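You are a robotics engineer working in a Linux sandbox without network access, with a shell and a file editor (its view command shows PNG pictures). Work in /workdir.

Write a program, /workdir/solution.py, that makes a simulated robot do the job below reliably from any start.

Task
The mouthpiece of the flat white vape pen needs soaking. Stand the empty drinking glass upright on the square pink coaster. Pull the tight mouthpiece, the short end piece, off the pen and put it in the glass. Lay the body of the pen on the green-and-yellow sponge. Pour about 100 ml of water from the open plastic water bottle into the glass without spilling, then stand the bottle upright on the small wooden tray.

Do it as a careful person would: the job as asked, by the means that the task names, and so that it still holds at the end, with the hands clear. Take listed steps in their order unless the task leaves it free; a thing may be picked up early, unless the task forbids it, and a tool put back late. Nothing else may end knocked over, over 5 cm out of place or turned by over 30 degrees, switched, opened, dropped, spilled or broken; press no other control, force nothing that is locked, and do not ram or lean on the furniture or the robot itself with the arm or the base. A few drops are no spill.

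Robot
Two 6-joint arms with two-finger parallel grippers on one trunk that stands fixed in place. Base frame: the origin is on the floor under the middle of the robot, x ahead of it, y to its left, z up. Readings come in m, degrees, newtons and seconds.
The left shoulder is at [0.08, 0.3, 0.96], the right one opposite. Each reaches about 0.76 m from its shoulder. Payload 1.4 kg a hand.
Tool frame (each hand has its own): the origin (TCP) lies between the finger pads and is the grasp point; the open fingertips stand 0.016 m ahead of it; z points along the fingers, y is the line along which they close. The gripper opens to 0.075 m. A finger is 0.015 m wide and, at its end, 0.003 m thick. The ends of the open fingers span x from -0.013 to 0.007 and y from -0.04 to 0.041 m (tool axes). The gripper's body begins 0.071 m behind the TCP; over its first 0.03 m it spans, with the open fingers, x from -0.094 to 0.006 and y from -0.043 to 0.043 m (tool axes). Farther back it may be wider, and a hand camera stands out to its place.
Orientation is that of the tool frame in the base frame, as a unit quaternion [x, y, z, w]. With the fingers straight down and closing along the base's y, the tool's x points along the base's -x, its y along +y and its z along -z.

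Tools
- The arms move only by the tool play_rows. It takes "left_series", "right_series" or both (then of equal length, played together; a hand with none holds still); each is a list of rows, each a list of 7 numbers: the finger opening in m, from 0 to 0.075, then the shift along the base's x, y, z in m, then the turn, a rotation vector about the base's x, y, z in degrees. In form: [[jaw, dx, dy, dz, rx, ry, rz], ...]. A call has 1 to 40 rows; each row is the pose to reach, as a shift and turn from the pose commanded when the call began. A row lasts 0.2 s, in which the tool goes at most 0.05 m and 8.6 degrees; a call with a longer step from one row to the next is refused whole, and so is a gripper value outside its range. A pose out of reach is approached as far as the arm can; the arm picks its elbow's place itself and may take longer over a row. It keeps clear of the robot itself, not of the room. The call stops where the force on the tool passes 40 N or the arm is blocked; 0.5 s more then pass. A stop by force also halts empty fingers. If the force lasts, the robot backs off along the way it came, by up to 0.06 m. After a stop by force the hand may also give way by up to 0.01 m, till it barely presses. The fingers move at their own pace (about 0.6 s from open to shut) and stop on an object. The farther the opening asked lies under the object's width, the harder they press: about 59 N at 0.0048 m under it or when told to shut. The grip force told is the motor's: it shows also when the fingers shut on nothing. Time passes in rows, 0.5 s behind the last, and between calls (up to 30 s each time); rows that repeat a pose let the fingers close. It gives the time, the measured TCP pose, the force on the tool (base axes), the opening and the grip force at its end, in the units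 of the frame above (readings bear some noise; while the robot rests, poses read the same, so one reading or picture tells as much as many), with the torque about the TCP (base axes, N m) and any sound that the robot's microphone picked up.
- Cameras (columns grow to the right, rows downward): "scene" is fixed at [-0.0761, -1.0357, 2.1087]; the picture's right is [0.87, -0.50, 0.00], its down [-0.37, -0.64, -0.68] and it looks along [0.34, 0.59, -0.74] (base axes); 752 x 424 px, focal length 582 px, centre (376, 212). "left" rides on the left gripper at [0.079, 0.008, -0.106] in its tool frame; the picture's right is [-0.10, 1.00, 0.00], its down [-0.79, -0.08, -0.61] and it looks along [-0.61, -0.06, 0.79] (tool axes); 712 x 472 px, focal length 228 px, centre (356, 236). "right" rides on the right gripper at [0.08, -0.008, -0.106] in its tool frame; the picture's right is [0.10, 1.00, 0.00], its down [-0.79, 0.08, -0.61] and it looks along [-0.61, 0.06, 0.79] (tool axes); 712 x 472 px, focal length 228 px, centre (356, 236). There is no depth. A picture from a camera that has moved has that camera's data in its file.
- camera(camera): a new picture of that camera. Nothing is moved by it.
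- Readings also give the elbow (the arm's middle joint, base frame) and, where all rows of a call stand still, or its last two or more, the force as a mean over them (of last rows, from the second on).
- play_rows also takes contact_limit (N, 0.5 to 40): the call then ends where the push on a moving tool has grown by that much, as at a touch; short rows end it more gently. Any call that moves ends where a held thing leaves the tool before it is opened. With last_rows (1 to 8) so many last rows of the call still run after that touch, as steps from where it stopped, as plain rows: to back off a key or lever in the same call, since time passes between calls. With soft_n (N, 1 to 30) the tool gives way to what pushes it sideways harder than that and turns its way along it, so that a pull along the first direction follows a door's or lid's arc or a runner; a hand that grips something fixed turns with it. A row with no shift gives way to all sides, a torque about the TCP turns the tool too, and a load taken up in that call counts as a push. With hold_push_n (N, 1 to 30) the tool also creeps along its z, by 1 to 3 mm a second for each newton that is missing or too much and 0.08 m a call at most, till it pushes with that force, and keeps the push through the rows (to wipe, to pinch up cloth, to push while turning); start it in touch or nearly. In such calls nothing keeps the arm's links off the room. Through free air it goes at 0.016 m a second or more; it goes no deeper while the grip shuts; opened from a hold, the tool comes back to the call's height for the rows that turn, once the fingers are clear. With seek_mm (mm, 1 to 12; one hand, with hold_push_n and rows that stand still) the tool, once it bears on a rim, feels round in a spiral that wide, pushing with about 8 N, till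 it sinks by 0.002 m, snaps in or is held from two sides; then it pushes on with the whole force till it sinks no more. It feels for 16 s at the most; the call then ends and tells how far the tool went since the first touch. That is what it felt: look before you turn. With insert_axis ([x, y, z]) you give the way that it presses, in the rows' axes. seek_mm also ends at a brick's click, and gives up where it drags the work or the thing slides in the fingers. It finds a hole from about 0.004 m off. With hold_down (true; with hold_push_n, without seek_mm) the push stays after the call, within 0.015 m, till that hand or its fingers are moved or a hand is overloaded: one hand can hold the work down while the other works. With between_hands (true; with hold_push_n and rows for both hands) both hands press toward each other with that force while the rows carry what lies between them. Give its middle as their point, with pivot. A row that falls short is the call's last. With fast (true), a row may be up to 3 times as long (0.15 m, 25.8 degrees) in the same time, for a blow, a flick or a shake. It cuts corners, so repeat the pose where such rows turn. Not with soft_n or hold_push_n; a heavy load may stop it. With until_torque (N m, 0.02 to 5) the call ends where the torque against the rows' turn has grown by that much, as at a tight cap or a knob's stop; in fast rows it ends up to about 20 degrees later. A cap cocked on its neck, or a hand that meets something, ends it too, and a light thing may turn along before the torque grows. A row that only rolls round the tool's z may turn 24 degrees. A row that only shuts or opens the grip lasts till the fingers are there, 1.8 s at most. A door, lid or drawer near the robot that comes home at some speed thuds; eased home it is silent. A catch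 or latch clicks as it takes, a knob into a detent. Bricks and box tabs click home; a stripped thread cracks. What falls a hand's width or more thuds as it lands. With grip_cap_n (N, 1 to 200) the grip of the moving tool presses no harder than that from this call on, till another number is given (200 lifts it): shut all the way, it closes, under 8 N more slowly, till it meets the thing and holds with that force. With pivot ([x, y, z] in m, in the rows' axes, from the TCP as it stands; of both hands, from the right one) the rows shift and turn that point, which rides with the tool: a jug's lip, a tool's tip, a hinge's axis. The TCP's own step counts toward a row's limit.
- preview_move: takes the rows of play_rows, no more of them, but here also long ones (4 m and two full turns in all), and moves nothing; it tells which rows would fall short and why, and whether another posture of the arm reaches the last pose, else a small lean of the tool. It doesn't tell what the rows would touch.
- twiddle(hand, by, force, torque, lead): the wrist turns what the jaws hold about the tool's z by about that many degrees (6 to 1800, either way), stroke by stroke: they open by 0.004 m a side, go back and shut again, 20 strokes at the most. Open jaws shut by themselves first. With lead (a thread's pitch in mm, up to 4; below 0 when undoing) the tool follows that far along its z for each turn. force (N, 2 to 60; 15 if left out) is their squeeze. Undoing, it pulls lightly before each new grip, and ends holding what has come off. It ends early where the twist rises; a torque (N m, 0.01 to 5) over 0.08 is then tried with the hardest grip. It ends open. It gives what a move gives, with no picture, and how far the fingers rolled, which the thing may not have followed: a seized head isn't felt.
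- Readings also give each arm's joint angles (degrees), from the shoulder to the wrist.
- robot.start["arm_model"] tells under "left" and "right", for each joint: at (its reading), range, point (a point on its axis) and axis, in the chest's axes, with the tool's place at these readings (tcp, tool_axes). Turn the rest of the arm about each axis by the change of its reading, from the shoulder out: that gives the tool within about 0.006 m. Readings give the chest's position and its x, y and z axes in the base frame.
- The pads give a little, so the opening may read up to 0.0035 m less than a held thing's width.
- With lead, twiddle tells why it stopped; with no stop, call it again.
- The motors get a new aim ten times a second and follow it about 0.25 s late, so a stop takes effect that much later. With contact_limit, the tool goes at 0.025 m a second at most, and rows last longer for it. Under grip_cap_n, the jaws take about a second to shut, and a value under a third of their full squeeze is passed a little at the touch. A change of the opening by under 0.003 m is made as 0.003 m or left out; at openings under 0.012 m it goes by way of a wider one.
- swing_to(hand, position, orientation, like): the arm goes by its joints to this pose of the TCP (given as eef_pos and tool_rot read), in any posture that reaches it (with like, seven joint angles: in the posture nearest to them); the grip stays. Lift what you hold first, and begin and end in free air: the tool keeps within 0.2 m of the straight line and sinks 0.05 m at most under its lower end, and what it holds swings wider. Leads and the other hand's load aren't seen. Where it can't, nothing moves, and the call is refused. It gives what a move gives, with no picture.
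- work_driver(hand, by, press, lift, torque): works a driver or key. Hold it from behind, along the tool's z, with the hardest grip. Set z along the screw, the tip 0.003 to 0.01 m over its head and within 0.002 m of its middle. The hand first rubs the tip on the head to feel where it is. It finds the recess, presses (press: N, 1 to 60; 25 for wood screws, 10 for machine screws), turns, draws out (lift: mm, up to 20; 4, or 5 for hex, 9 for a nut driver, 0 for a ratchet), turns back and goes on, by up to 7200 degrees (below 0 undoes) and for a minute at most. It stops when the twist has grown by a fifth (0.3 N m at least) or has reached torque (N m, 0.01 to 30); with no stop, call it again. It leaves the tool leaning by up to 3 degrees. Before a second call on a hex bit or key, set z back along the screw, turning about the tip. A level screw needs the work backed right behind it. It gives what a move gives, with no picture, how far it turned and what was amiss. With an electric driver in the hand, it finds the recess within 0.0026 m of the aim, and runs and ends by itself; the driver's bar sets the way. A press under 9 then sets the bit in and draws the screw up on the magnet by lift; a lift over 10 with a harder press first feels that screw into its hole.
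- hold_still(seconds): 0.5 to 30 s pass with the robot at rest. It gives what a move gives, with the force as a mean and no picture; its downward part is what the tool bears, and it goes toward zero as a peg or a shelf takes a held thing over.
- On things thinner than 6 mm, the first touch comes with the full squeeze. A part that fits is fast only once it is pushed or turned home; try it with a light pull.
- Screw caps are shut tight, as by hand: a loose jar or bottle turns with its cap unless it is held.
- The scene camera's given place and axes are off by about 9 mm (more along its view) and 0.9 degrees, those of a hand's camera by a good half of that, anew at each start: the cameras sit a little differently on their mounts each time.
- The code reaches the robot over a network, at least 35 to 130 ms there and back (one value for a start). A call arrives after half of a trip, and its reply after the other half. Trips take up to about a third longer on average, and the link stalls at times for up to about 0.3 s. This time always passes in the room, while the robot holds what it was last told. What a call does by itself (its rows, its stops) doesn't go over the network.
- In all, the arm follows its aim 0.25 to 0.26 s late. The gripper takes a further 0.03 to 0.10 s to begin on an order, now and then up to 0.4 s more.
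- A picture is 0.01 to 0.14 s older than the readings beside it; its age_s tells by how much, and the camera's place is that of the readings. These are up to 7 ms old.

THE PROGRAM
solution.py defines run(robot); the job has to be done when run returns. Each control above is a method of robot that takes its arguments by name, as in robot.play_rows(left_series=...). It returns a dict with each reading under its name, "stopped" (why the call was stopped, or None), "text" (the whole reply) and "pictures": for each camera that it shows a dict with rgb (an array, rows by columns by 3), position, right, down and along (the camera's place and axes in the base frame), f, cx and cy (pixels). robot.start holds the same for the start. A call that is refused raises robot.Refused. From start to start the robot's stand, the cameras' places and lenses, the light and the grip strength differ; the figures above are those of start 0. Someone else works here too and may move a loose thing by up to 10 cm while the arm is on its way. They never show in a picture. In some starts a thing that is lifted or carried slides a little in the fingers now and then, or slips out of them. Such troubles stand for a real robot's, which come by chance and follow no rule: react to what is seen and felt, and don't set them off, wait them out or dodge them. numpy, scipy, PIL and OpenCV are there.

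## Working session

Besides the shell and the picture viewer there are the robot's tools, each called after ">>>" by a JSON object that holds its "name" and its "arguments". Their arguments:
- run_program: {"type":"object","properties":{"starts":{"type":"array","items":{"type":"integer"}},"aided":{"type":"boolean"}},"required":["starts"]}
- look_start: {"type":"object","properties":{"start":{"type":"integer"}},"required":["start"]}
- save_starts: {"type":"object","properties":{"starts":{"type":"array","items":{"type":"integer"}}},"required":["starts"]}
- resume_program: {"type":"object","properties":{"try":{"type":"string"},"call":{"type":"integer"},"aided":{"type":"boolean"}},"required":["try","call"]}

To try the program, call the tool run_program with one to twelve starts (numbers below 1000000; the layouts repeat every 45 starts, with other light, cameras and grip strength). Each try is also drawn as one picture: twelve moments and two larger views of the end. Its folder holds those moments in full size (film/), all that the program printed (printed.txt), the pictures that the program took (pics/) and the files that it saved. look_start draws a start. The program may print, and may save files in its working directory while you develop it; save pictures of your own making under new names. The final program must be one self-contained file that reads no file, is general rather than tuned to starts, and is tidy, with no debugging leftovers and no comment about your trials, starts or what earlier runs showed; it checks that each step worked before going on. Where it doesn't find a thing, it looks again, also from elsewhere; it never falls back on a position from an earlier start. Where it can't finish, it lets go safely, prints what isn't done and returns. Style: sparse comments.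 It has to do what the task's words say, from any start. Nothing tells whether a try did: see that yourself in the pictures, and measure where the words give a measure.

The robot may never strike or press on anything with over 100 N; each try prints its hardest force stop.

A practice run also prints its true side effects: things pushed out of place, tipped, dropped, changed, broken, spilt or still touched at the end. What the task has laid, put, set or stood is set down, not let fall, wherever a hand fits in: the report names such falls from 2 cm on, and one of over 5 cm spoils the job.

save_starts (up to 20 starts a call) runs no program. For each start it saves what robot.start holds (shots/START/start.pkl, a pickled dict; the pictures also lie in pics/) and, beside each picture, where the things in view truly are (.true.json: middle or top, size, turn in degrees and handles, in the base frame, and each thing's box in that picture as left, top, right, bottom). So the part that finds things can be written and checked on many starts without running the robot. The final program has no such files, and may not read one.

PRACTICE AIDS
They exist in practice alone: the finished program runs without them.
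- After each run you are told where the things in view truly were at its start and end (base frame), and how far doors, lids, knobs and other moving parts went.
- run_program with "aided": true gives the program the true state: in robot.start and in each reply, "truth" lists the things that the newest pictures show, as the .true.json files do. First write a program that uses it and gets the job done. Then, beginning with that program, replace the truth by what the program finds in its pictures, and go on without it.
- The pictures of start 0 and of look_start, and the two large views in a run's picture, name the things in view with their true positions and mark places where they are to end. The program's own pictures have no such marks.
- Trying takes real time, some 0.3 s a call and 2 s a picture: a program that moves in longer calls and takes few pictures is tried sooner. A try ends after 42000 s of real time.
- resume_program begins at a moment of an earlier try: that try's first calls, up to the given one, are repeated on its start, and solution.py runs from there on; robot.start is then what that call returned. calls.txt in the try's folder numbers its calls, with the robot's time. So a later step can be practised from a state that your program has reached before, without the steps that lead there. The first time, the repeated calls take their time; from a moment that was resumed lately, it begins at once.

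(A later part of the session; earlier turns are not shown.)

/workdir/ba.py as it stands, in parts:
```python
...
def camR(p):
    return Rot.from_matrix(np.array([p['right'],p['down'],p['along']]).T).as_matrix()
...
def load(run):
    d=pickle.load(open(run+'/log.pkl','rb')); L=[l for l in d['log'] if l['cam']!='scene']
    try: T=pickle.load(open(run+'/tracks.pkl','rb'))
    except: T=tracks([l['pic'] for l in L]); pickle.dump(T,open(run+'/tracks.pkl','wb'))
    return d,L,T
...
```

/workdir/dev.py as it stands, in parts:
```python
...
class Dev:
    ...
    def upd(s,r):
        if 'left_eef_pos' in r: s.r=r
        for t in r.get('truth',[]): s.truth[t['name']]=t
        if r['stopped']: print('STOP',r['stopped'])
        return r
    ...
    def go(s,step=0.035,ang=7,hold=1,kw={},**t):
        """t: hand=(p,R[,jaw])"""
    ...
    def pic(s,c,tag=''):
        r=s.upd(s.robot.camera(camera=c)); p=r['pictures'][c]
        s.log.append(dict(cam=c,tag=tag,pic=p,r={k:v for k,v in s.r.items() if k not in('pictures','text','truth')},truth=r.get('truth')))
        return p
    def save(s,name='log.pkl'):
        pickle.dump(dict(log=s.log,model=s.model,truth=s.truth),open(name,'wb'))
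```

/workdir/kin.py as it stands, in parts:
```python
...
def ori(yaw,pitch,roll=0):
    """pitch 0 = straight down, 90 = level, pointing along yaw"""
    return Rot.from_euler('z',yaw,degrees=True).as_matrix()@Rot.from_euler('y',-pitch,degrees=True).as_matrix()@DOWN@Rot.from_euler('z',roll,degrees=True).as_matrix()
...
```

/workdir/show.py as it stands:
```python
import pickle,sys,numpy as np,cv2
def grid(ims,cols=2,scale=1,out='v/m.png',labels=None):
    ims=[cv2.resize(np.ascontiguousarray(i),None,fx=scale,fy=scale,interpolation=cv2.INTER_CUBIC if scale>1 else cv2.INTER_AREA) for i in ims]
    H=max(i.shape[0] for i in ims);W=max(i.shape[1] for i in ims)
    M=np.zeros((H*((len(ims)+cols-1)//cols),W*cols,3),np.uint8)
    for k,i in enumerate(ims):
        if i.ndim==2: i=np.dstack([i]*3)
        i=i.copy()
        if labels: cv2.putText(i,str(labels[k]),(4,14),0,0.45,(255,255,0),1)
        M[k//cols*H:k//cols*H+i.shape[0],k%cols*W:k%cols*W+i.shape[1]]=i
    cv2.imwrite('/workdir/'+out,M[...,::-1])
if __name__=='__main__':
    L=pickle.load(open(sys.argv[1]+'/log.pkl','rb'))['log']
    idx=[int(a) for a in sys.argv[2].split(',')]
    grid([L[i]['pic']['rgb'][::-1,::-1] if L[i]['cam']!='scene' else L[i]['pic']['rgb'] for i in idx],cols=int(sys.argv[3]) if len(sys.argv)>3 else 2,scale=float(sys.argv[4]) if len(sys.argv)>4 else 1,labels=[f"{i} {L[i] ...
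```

```bash
cd /workdir; cat > solution.py <<'E'
import sys; sys.path.insert(0,'/workdir')
from dev import *
def run(robot):
    d=Dev(robot)
    d.pic('left');d.pic('right')
    d.go(left=([0.38,0.3,1.03],ori(0,25)),right=([0.38,-0.3,1.03],ori(0,25)))
    for w in(0.075,0.05,0.025,0.012,0.0):
        d.go(left=(None,None,w),right=(None,None,w),hold=4); d.pic('left',f'w{w}');d.pic('right',f'w{w}')
    # left camera looks at the right hand
    d.go(left=([0.40,0.10,1.08],ori(-75,75),0.075),right=([0.45,-0.08,0.93],ori(30,20),0.012),hold=3)
    for yaw,pitch,roll,w in[(30,20,-30,0.012),(30,20,-30,0.075),(30,20,15,0.012),(30,20,60,0.012),(30,20,60,0.075),(30,20,105,0.012),(30,20,-75,0.012),(30,20,-115,0.012),(30,20,-115,0.075)]:
        d.go(right=([0.45,-0.08,0.93],ori(yaw,pitch,roll),w),hold=3); d.pic('left',f'grip {roll} {w}');d.pic('right')
    d.go(left=([0.38,0.3,1.03],ori(0,25)),right=([0.38,-0.3,1.03],ori(0,25),0.075))
    T={k:np.array(v['centre']) for k,v in d.truth.items()}
    for off,R in[([0,0,0.12],ori(0,10)),([0.03,0,0.07],ori(0,10)),([0.04,-0.015,0.04],ori(-22,10))]:
        d.go(left=(T['vape pen']+off,R),hold=2); d.pic('left','pen')
    g=T['drinking glass'];b=T['water bottle']
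    for p,R in[(g+[0,0,0.14],ori(0,20)),(g+[0.0,0,0.09],ori(0,20)),(g+[-0.06,0,0.06],ori(0,30)),(b+[-0.08,-0.04,0.10],ori(20,50)),(b+[-0.07,-0.03,0.02],ori(20,50)),(b+[-0.07,-0.03,0.12],ori(20,50))]:
        d.go(right=(p,R),hold=2); d.pic('right','obj')
    d.save()
E
```

```text
(no output)
```

>>> {"name": "run_program", "arguments": {"starts": [3], "aided": true}}

```text
start 3: the program ran to its end; ended at 60 s after 65 calls; force stops 0; side effects: none; picture: runs/006_start3/film.png
truly, at the start (base frame, m): drinking glass middle [0.48, -0.22, 0.796], turned -90.0 degrees; coaster middle [0.61, -0.1, 0.752], turned -90.0 degrees; vape pen middle [0.459, 0.282, 0.756], turned 68.0 degrees; vape mouthpiece middle [0.509, 0.262, 0.756], turned 68.0 degrees; sponge middle [0.45, -0.09, 0.766]; water bottle middle [0.62, -0.26, 0.856], turned -90.0 degrees; wooden tray middle [0.48, -0.35, 0.756], turned 0.0 degrees; end of the coiled cable middle [0.396, 0.368, 0.756], turned -79.0 degrees; studio headphones middle [0.482, 0.095, 0.792], turned -66.0 degrees; headphone cable middle [0.393, 0.3, 0.655]; B5 piano key middle [0.655, 0.306, 0.792], turned to -0.0 degrees (shut 0.0, open 3.0); A5 piano key middle [0.656, 0.331, 0.792], turned to -0.0 degrees (shut 0.0, open 3.0); G5 piano key middle [0.657, 0.357, 0.792], turned to -0.0 degrees (shut 0.0, open 3.0); C6 piano key middle [0.664, 0.285, 0.792], turned to -0.0 degrees (shut 0.0, open 3.0); F5 piano key middle [0.657, 0.382, 0.792], turned to -0.0 degrees (shut 0.0, open 3.0); chequered mouse pad middle [0.534, 0.522, 0.751], turned -91.0 degrees
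truly, at the end (base frame, m): drinking glass middle [0.48, -0.22, 0.796], turned -90.0 degrees; coaster middle [0.61, -0.1, 0.752], turned -90.0 degrees; vape pen middle [0.459, 0.282, 0.756], turned 68.0 degrees; vape mouthpiece middle [0.509, 0.262, 0.756], turned 68.0 degrees; sponge middle [0.45, -0.09, 0.766]; water bottle middle [0.62, -0.26, 0.856], turned -90.0 degrees; wooden tray middle [0.48, -0.35, 0.756], turned 0.0 degrees; studio headphones middle [0.482, 0.095, 0.792], turned -66.0 degrees; end of the coiled cable middle [0.396, 0.368, 0.756], turned -79.0 degrees; B5 piano key middle [0.655, 0.306, 0.792], turned to -0.0 degrees (shut 0.0, open 3.0); C6 piano key middle [0.664, 0.285, 0.792], turned to -0.0 degrees (shut 0.0, open 3.0); A5 piano key middle [0.656, 0.331, 0.792], turned to -0.0 degrees (shut 0.0, open 3.0); G5 piano key middle [0.657, 0.357, 0.792], turned to -0.0 degrees (shut 0.0, open 3.0); coiled headphone cable middle [0.684, 0.275, 0.758]; headphone cable middle [0.393, 0.3, 0.655]; F5 piano key middle [0.657, 0.382, 0.792], turned to -0.0 degrees (shut 0.0, open 3.0)
truly, parts that move: B5 piano key turns from 0 (shut) to 3 (open) degrees: -0 at the start, -0 to -0 on the way, -0 at the end; A5 piano key turns from 0 (shut) to 3 (open) degrees: -0 at the start, -0 to -0 on the way, -0 at the end; G5 piano key turns from 0 (shut) to 3 (open) degrees: -0 at the start, -0 to -0 on the way, -0 at the end; C6 piano key turns from 0 (shut) to 3 (open) degrees: -0 at the start, -0 to -0 on the way, -0 at the end; F5 piano key turns from 0 (shut) to 3 (open) degrees: -0 at the start, -0 to -0 on the way, -0 at the end; E5 piano key turns from 0 (shut) to 3 (open) degrees: -0 at the start, -0 to -0 on the way, -0 at the end
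```

```bash
cd /workdir; python3 show.py runs/006_start3 12,16,18,26,28,10 2
```

```text
(no output)
```

View /workdir/v/m.png

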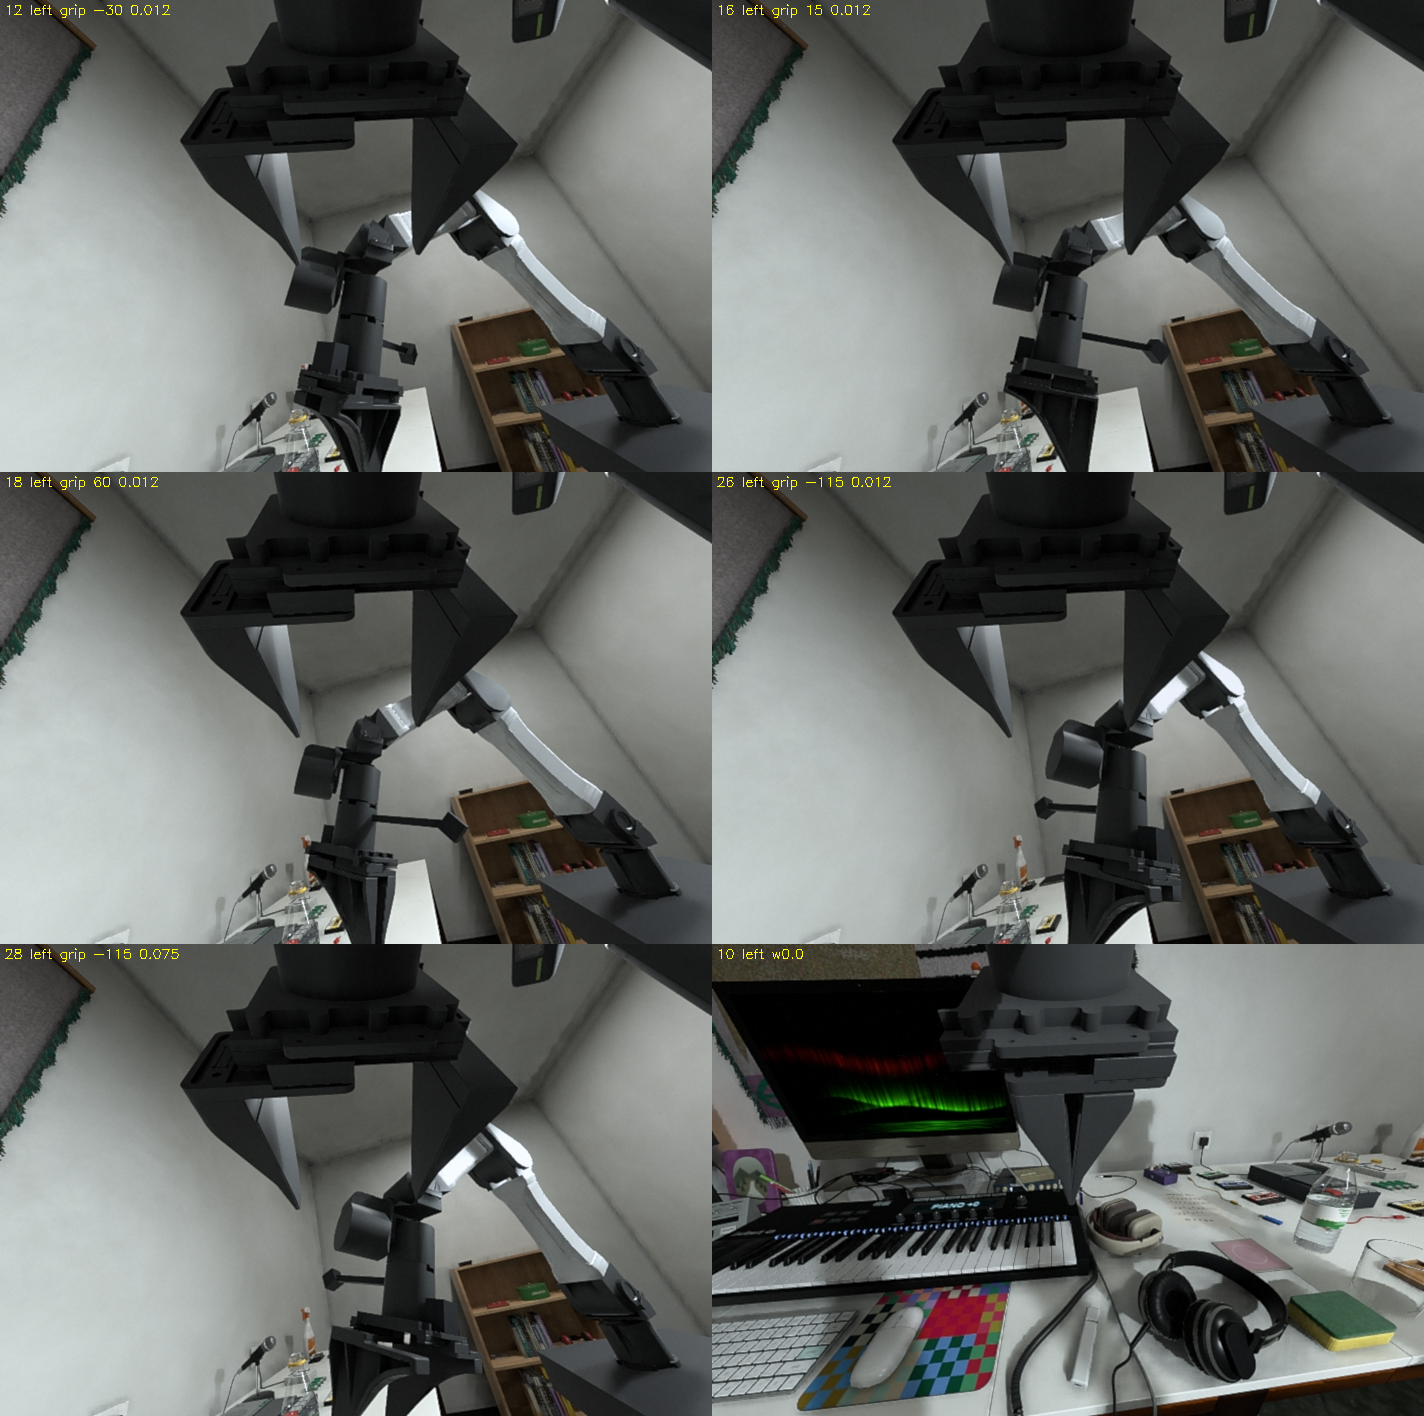

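```bash
cd /workdir; python3 - <<'E'
from show import *
L=pickle.load(open('runs/006_start3/log.pkl','rb'))['log']
print(len(L))
grid([L[i]['pic']['rgb'][::-1,::-1][100:472,200:520] for i in [30,31,32,33,34,35,36,37]],cols=4,scale=1.5,labels=[30,31,32,33,34,35,36,37])
E
```

```text
39
```

View /workdir/v/m.png

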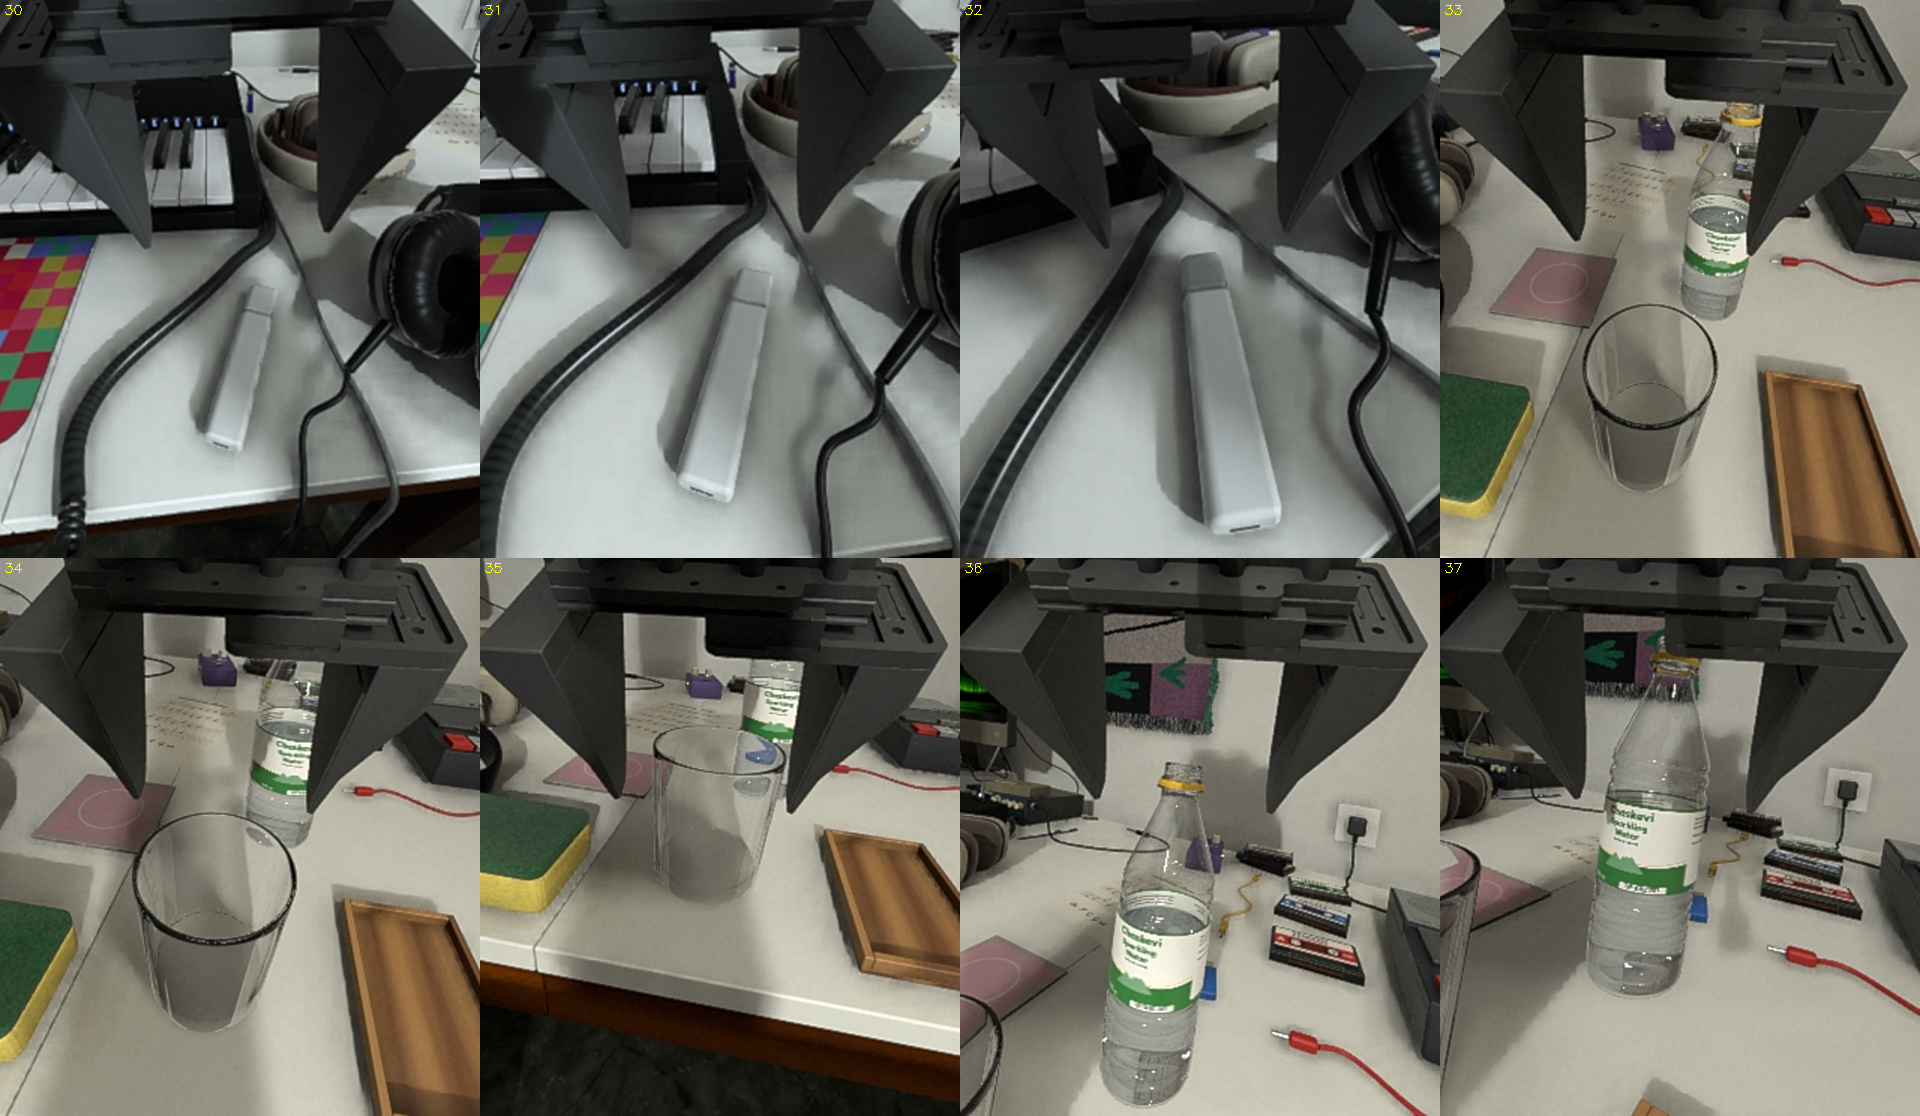

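```bash
cd /workdir; python3 - <<'E'
from show import *
L=pickle.load(open('runs/006_start3/log.pkl','rb'))['log']
ims=[]
for cam,idx in(('left',[i for i in range(39) if L[i]['cam']=='left' and L[i]['r']['left_opening']>0.074]),('right',[i for i in range(39) if L[i]['cam']=='right' and L[i]['r']['right_opening']>0.074])):
    m=np.median([L[i]['pic']['rgb'] for i in idx],0)
    m=(255*(m/255)**0.55).astype(np.uint8)[190:370,170:545]
    m=cv2.resize(m,None,fx=4,fy=4,interpolation=cv2.INTER_CUBIC)
    for x in range(180,545,20): cv2.putText(m,str(x),((x-170)*4-12,12),0,0.4,(255,0,0),1); cv2.line(m,((x-170)*4,14),((x-170)*4,22),(255,0,0))
    for y in range(200,370,20): cv2.putText(m,str(y),(0,(y-190)*4+4),0,0.4,(255,0,0),1); cv2.line(m,(26,(y-190)*4),(34,(y-190)*4),(255,0,0))
    ims.append(m)
grid(ims,cols=1)
E
```

```text
(no output)
```

View /workdir/v/m.png

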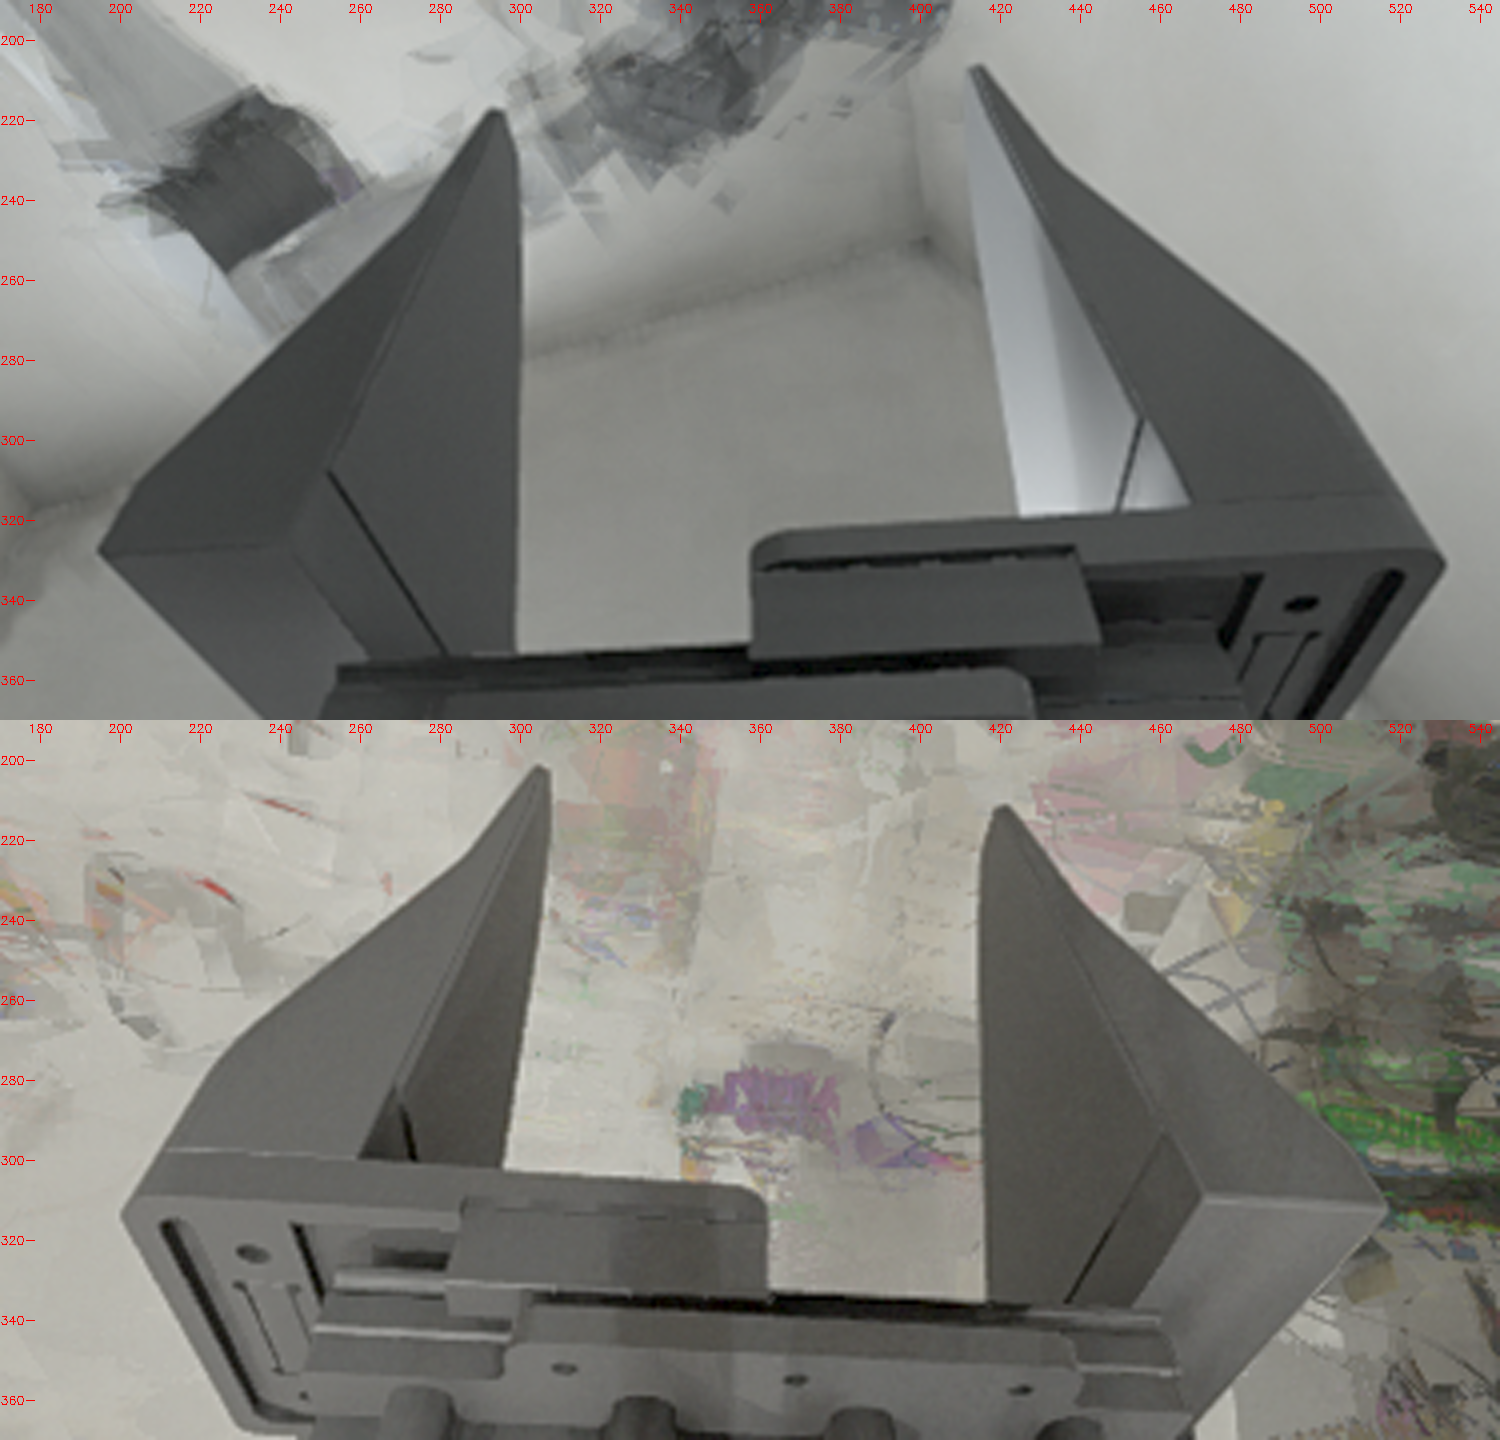

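```bash
cd /workdir; cat > fing.py <<'E'
import numpy as np,pickle,cv2
from scipy.spatial.transform import Rotation as Rot
from scipy.optimize import least_squares
from scipy.ndimage import map_coordinates
from ba import camR
np.set_printoptions(precision=2,suppress=True,linewidth=170)
def mount(r,h,p):
    Re=Rot.from_quat(r[h+'_tool_rot']).as_matrix()
    return Re.T@camR(p),Re.T@(p['position']-np.array(r[h+'_eef_pos']))
if __name__=='__main__':
    for h in('left','right'):
        M=[]
        for s in range(60):
            d=pickle.load(open(f'shots/{s}/start.pkl','rb'));R,t=mount(d,h,d['pictures'][h]);M.append(np.r_[t*1000,Rot.from_matrix(R).as_euler('xyz',degrees=True),d['pictures'][h]['f']])
        M=np.array(M);print(h,M.mean(0),M.std(0),M.min(0),M.max(0))
    L=pickle.load(open('runs/006_start3/log.pkl','rb'))['log']
    for h,i,tips in(('left',0,[(294,217),(414.3,206)]),('right',1,[(305,201.3),(421,211.2)])):
        R,t=mount(L[i]['r'],h,L[i]['pic'])
        d=np.array([R@[(u-356)/228.1,(v-236)/228.1,1] for u,v in tips])
        k=np.linalg.lstsq(np.c_[-d[0],d[1]],[0,0.077,0],rcond=None)[0]
        print(h,(t+d[0]*k[0])*1000,(t+d[1]*k[1])*1000)
E
python3 fing.py
```

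```text
left [  79.42    7.85 -105.92  -37.75   -0.01   95.59  228.1 ] [0.68 0.29 0.83 0.07 0.08 0.06 0.  ] [  75.06    7.24 -106.4   -37.91   -0.22   95.48  228.1 ] [  80.14    8.59 -100.15  -37.57    0.16   95.7   228.1 ]
right [  79.5    -7.85 -107.15  -37.74    0.01   84.39  228.1 ] [0.35 0.2  0.4  0.07 0.08 0.06 0.  ] [  77.6    -8.29 -107.71  -37.91   -0.17   84.27  228.1 ] [  80.39   -7.44 -105.06  -37.55    0.15   84.56  228.1 ]
left [  3.48 -39.79  17.94] [ 4.   37.21 18.26]
right [  3.56 -33.38  23.21] [ 3.58 43.62 23.23]
```

```bash
cd /workdir; cat > fing2.py <<'E'
from fing import *
from show import grid
L=pickle.load(open('runs/006_start3/log.pkl','rb'))['log']
R,t=mount(L[1]['r'],'right',L[1]['pic'])
t=t+np.array([0.0015,-0.0051,-0.0072])
def bp(X,Y,ax,val):
    d=R@[(170+X/4-356)/228.1,(190+(Y-720)/4-236)/228.1,1]; return t+d*(val-t[ax])/d[ax]
w=0.0375
A=[bp(*q,0,0.006) for q in[(232,1047),(465,857),(530,772)]]+[bp(543,764,0,0.005)]+[bp(*q,1,-w) for q in[(551,777),(551,850),(528,1010)]]
B=[bp(*q,0,0.006) for q in[(1290,1090),(1080,903),(1015,812)]]+[bp(1003,804,0,0.005)]+[bp(*q,1,w) for q in[(991,815),(980,875),(982,1080)]]
print((np.array(A)+[0,w,0])*1000);print((np.array(B)-[0,w,0])*1000)
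E
python3 fing2.py
```

```text
[[  6.   -21.52 -48.7 ]
 [  6.    -6.25 -12.02]
 [  6.    -1.82  12.02]
 [  5.    -0.6   16.58]
 [  0.66   0.    19.97]
 [-12.61   0.    17.48]
 [-26.95   0.    -7.77]]
[[  6.    20.57 -44.71]
 [  6.     5.59 -11.37]
 [  6.     1.77  12.43]
 [  5.     0.95  16.4 ]
 [  1.92   0.    17.65]
 [ -8.23   0.    14.12]
 [-29.46   0.   -14.09]]
```

```bash
cd /workdir; cat > rec.py <<'E'
import pickle
class Rec:
    """Development only: logs every call and reply."""
    def __init__(s,robot):
        s._r=robot; s.start=robot.start; s.Refused=robot.Refused; s.f=open('calls.pkl','wb'); s.n=0; s._put('start',{},robot.start)
    def _put(s,n,kw,r):
        r=dict(r); r['pictures']={c:{k:v for k,v in p.items() if k!='rgb'} for c,p in r.get('pictures',{}).items()}
        pickle.dump((s.n,n,kw,r),s.f); s.f.flush()
    def __getattr__(s,n):
        def f(**kw):
            s.n+=1; r=getattr(s._r,n)(**kw); s._put(n,kw,r); return r
        return f
def calls(run):
    out=[]
    with open(run+'/calls.pkl','rb') as f:
        while True:
            try: out.append(pickle.load(f))
            except EOFError: return out
E
cat > solution.py <<'E'
import sys; sys.path.insert(0,'/workdir')
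from dev import *
from rec import Rec
def run(robot):
    robot=Rec(robot); d=Dev(robot)
    d.go(left=([0.38,0.3,1.03],ori(0,25)),right=([0.38,-0.3,1.03],ori(0,25)))
    rng=np.random.default_rng(0)
    for k in range(60):
        a={}
        sc=[0.001,0.003,0.01][k%3]
        for h in('left','right'):
            v=np.r_[rng.normal(size=3)*sc,rng.normal(size=3)*sc*150]
            a[h+'_series']=[[0.075,*map(float,v/2)],[0.075,*map(float,v)]]
        d.upd(robot.play_rows(**a))
        if k%10==0: d.upd(robot.hold_still(seconds=1))
    d.go(left=([0.38,0.3,1.03],ori(0,25)),right=([0.38,-0.3,1.03],ori(0,25)))
    d.pic('left');d.pic('right')
    d.go(left=([0.40,0.07,1.0],ori(-80,40),0.075),right=([0.42,-0.06,0.93],ori(20,10),0.012),hold=3)
    for yaw,pitch,roll,w in[(20,10,20,0.012),(20,10,20,0.04),(20,10,55,0.012),(20,10,100,0.012),(20,10,-25,0.012),(20,10,-70,0.012)]:
        d.go(right=([0.42,-0.06,0.93],ori(yaw,pitch,roll),w),hold=3); d.pic('left',f'grip {roll} {w}');d.pic('right')
    d.save()
E
```

```text
(no output)
```

>>> {"name": "run_program", "arguments": {"starts": [3], "aided": true}}

```text
start 3: the program ran to its end; ended at 89 s after 89 calls; force stops 0; side effects: none; picture: runs/007_start3/film.png
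truly, at the start (base frame, m): drinking glass middle [0.48, -0.22, 0.796], turned -90.0 degrees; coaster middle [0.61, -0.1, 0.752], turned -90.0 degrees; vape pen middle [0.459, 0.282, 0.756], turned 68.0 degrees; vape mouthpiece middle [0.509, 0.262, 0.756], turned 68.0 degrees; sponge middle [0.45, -0.09, 0.766]; water bottle middle [0.62, -0.26, 0.856], turned -90.0 degrees; wooden tray middle [0.48, -0.35, 0.756], turned 0.0 degrees; end of the coiled cable middle [0.396, 0.368, 0.756], turned -79.0 degrees; studio headphones middle [0.482, 0.095, 0.792], turned -66.0 degrees; headphone cable middle [0.393, 0.3, 0.655]; B5 piano key middle [0.655, 0.306, 0.792], turned to -0.0 degrees (shut 0.0, open 3.0); A5 piano key middle [0.656, 0.331, 0.792], turned to -0.0 degrees (shut 0.0, open 3.0); G5 piano key middle [0.657, 0.357, 0.792], turned to -0.0 degrees (shut 0.0, open 3.0); C6 piano key middle [0.664, 0.285, 0.792], turned to -0.0 degrees (shut 0.0, open 3.0); F5 piano key middle [0.657, 0.382, 0.792], turned to -0.0 degrees (shut 0.0, open 3.0); chequered mouse pad middle [0.534, 0.522, 0.751], turned -91.0 degrees
truly, at the end (base frame, m): drinking glass middle [0.48, -0.22, 0.796], turned -90.0 degrees; coaster middle [0.61, -0.1, 0.752], turned -90.0 degrees; vape pen middle [0.459, 0.282, 0.756], turned 68.0 degrees; sponge middle [0.45, -0.09, 0.766]; water bottle middle [0.62, -0.26, 0.856], turned -90.0 degrees; wooden tray middle [0.48, -0.35, 0.756], turned 0.0 degrees; studio headphones middle [0.482, 0.095, 0.792], turned -66.0 degrees; wireless headset middle [0.707, 0.154, 0.79], turned -66.0 degrees; end of the coiled cable middle [0.396, 0.368, 0.756], turned -79.0 degrees; usb stick middle [0.721, -0.267, 0.754], turned -70.0 degrees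; C6 piano key middle [0.664, 0.285, 0.792], turned to -0.0 degrees (shut 0.0, open 3.0); B5 piano key middle [0.655, 0.306, 0.792], turned to -0.0 degrees (shut 0.0, open 3.0); headphone cable middle [0.393, 0.3, 0.655]; A5 piano key middle [0.656, 0.331, 0.792], turned to -0.0 degrees (shut 0.0, open 3.0); coiled headphone cable middle [0.684, 0.275, 0.758]; patch lead plug middle [0.697, -0.352, 0.755], turned -171.0 degrees
truly, parts that move: B5 piano key turns from 0 (shut) to 3 (open) degrees: -0 at the start, -0 to -0 on the way, -0 at the end; A5 piano key turns from 0 (shut) to 3 (open) degrees: -0 at the start, -0 to -0 on the way, -0 at the end; G5 piano key turns from 0 (shut) to 3 (open) degrees: -0 at the start, -0 to -0 on the way, -0 at the end; C6 piano key turns from 0 (shut) to 3 (open) degrees: -0 at the start, -0 to -0 on the way, -0 at the end; F5 piano key turns from 0 (shut) to 3 (open) degrees: -0 at the start, -0 to -0 on the way, -0 at the end; E5 piano key turns from 0 (shut) to 3 (open) degrees: -0 at the start, -0 to -0 on the way, -0 at the end; D5 piano key turns from 0 (shut) to 3 (open) degrees: -0 at the start, -0 to -0 on the way, -0 at the end; A sharp 5 piano key turns from 0 (shut) to 3 (open) degrees: -0 at the start, -0 to -0 on the way, -0 at the end
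```

```bash
cd /workdir; cat > resp.py <<'E'
from rec import *; from kin import *; import sys
np.set_printoptions(precision=2,suppress=True,linewidth=170)
C=calls(sys.argv[1]); st=C[0][3]
for h in('left','right'):
    a=Arm(st['arm_model'][h]); p=np.array(st[h+'_eef_pos']);R=Rot.from_quat(st[h+'_tool_rot']).as_matrix()
    rows=[]
    for n,name,kw,r in C[1:]:
        if h+'_series' in kw:
            v=np.array(kw[h+'_series'][-1]);p=p+v[1:4];R=Rot.from_rotvec(v[4:],degrees=True).as_matrix()@R
        if h+'_eef_pos' in r:
            q=np.radians(r[h+'_joint angles'])[J]; qc=a.ik(p,R,q)[0]; rows.append(np.degrees(np.r_[qc,q]))
    rows=np.array(rows)[:68]; e=rows[:,:6]-rows[:,6:]
    print(h,'min',e.min(0),'max',e.max(0))
    print(np.c_[np.diff(rows[:,:6],axis=0),np.diff(rows[:,6:],axis=0),e[1:]][:14])
E
python3 resp.py runs/007_start3; python3 - <<'E'
from show import *
L=pickle.load(open('runs/007_start3/log.pkl','rb'))['log']
grid([(255*(L[i]['pic']['rgb'][::-1,::-1][170:472,220:500]/255)**0.6).astype(np.uint8) for i in [2,4,6,8,10,12]],cols=3,scale=2,labels=[2,4,6,8,10,12])
E
```

```text
left min [-0.53 -0.72 -1.2  -0.79 -0.78 -1.01] max [0.55 0.94 0.89 0.67 0.33 0.4 ]
[[ 0.04 -0.02 -0.1   0.05  0.05  0.08  0.1   0.    0.    0.    0.    0.    0.24 -0.46 -0.33  0.5   0.06  0.28]
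 [ 0.    0.   -0.    0.    0.    0.    0.    0.   -0.1   0.    0.    0.    0.24 -0.46 -0.23  0.5   0.06  0.28]
 [-0.08 -1.86  2.67 -1.05 -0.39 -0.06  0.2  -2.2   2.2  -0.5  -0.1   0.1  -0.04 -0.12  0.24 -0.05 -0.24  0.12]
 [-0.96  1.09  0.88 -2.65 -1.52  0.04 -0.7   0.7   0.7  -2.1  -1.3   0.3  -0.29  0.27  0.42 -0.6  -0.46 -0.14]
 [ 0.18 -0.3   0.15 -0.05  0.38  0.27  0.1   0.    0.1  -0.3   0.1   0.   -0.21 -0.03  0.47 -0.35 -0.18  0.13]
 [-1.03  1.22 -1.4   0.2  -0.81 -0.42 -1.    0.5  -0.1  -0.2  -0.7   0.   -0.25  0.69 -0.83  0.05 -0.3  -0.3 ]
 [ 1.81  0.1  -4.2   4.55 -0.04  1.61  1.3   0.5  -4.6   4.3  -0.2   1.    0.27  0.29 -0.43  0.3  -0.13  0.31]
 [ 0.02  0.2  -0.58  0.27 -0.11  0.23  0.3   0.3  -0.6   0.2   0.    0.2  -0.01  0.19 -0.41  0.37 -0.24  0.34]
 [ 0.05 -1.09  0.71  0.02  0.88  0.48  0.   -0.4   0.1   0.    0.4   0.9   0.04 -0.49  0.2   0.39  0.24 -0.08]
 [ 0.1   0.41  2.6  -2.35 -1.2   2.35  0.2  -0.1   2.8  -1.7  -0.7   2.3  -0.06  0.02 -0.   -0.25 -0.26 -0.04]
 [-0.06 -0.52  0.63 -0.12 -0.   -0.04  0.   -0.2   0.7  -0.2  -0.1   0.   -0.12 -0.3  -0.08 -0.17 -0.16 -0.07]
 [-0.91  0.49 -0.48 -0.02 -1.12 -0.86 -0.5   0.   -0.1   0.   -0.5  -0.5  -0.53  0.19 -0.46 -0.2  -0.78 -0.43]
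 [ 0.    0.    0.    0.    0.    0.    0.    0.    0.    0.    0.    0.   -0.53  0.19 -0.46 -0.2  -0.78 -0.43]
 [-1.45  2.71 -3.19  2.56  1.59 -0.43 -2.    2.6  -3.2   2.1   0.7  -0.8   0.01  0.3  -0.45  0.27  0.1  -0.06]]
right min [-0.57 -0.7  -0.97 -1.01 -0.72 -0.9 ] max [0.45 0.83 0.91 0.67 0.61 0.64]
[[ 0.3   0.17  0.02 -0.28  0.3   0.18  0.2   0.   -0.4   0.    0.4   0.    0.1  -0.27 -0.2   0.08  0.09  0.29]
 [ 0.    0.    0.    0.    0.    0.    0.    0.    0.    0.    0.    0.    0.1  -0.27 -0.2   0.08  0.09  0.29]
 [ 0.24 -0.02  0.19 -0.47 -0.52  0.34  0.1   0.    0.   -0.2  -0.6   0.1   0.25 -0.29 -0.01 -0.19  0.17  0.52]
 [-0.95 -1.93  2.11  0.15 -1.37 -1.   -0.4  -1.9   1.9   0.   -0.8   0.   -0.31 -0.32  0.2  -0.04 -0.39 -0.48]
 [ 0.16  0.51 -0.59  0.3  -0.01 -0.14  0.1   0.    0.    0.    0.   -0.3  -0.25  0.19 -0.39  0.27 -0.41 -0.32]
 [ 0.08 -1.29  1.03 -0.29 -0.12  0.48 -0.1  -0.6   0.2   0.   -0.4   0.1  -0.07 -0.5   0.45 -0.02 -0.13  0.06]
 [ 4.36  3.93 -5.23  1.5   4.41  1.6   4.2   2.9  -4.1   1.1   4.3   1.6   0.09  0.54 -0.68  0.38 -0.02  0.06]
 [ 0.46  0.02 -0.05  0.01  0.36  0.52  0.4   0.    0.    0.    0.    0.2   0.15  0.55 -0.73  0.39  0.33  0.38]
 [ 1.06 -0.02  0.29 -0.11  0.54  0.41  1.    0.2  -0.2   0.2   0.7   0.7   0.21  0.33 -0.24  0.08  0.17  0.09]
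 [-1.01 -1.12 -0.59  0.63  0.98 -2.62 -0.8  -0.2  -0.8   0.8   0.8  -2.2   0.01 -0.6  -0.02 -0.09  0.35 -0.33]
 [-0.25  0.3  -0.65  0.45 -0.29 -0.33  0.   -0.1  -0.1   0.    0.   -0.1  -0.24 -0.2  -0.57  0.36  0.06 -0.56]
 [ 0.5  -1.39  1.87 -0.9   0.62  0.12  0.   -1.3   1.2  -0.3   0.1  -0.4   0.26 -0.29  0.1  -0.24  0.57 -0.04]
 [ 0.    0.    0.    0.    0.    0.    0.    0.    0.    0.    0.    0.    0.26 -0.29  0.1  -0.24  0.57 -0.04]
 [ 2.59 -4.09  2.71  2.05  0.26  2.12  2.6  -4.4   3.2   1.3   0.6   1.7   0.25  0.02 -0.39  0.51  0.24  0.38]]
```

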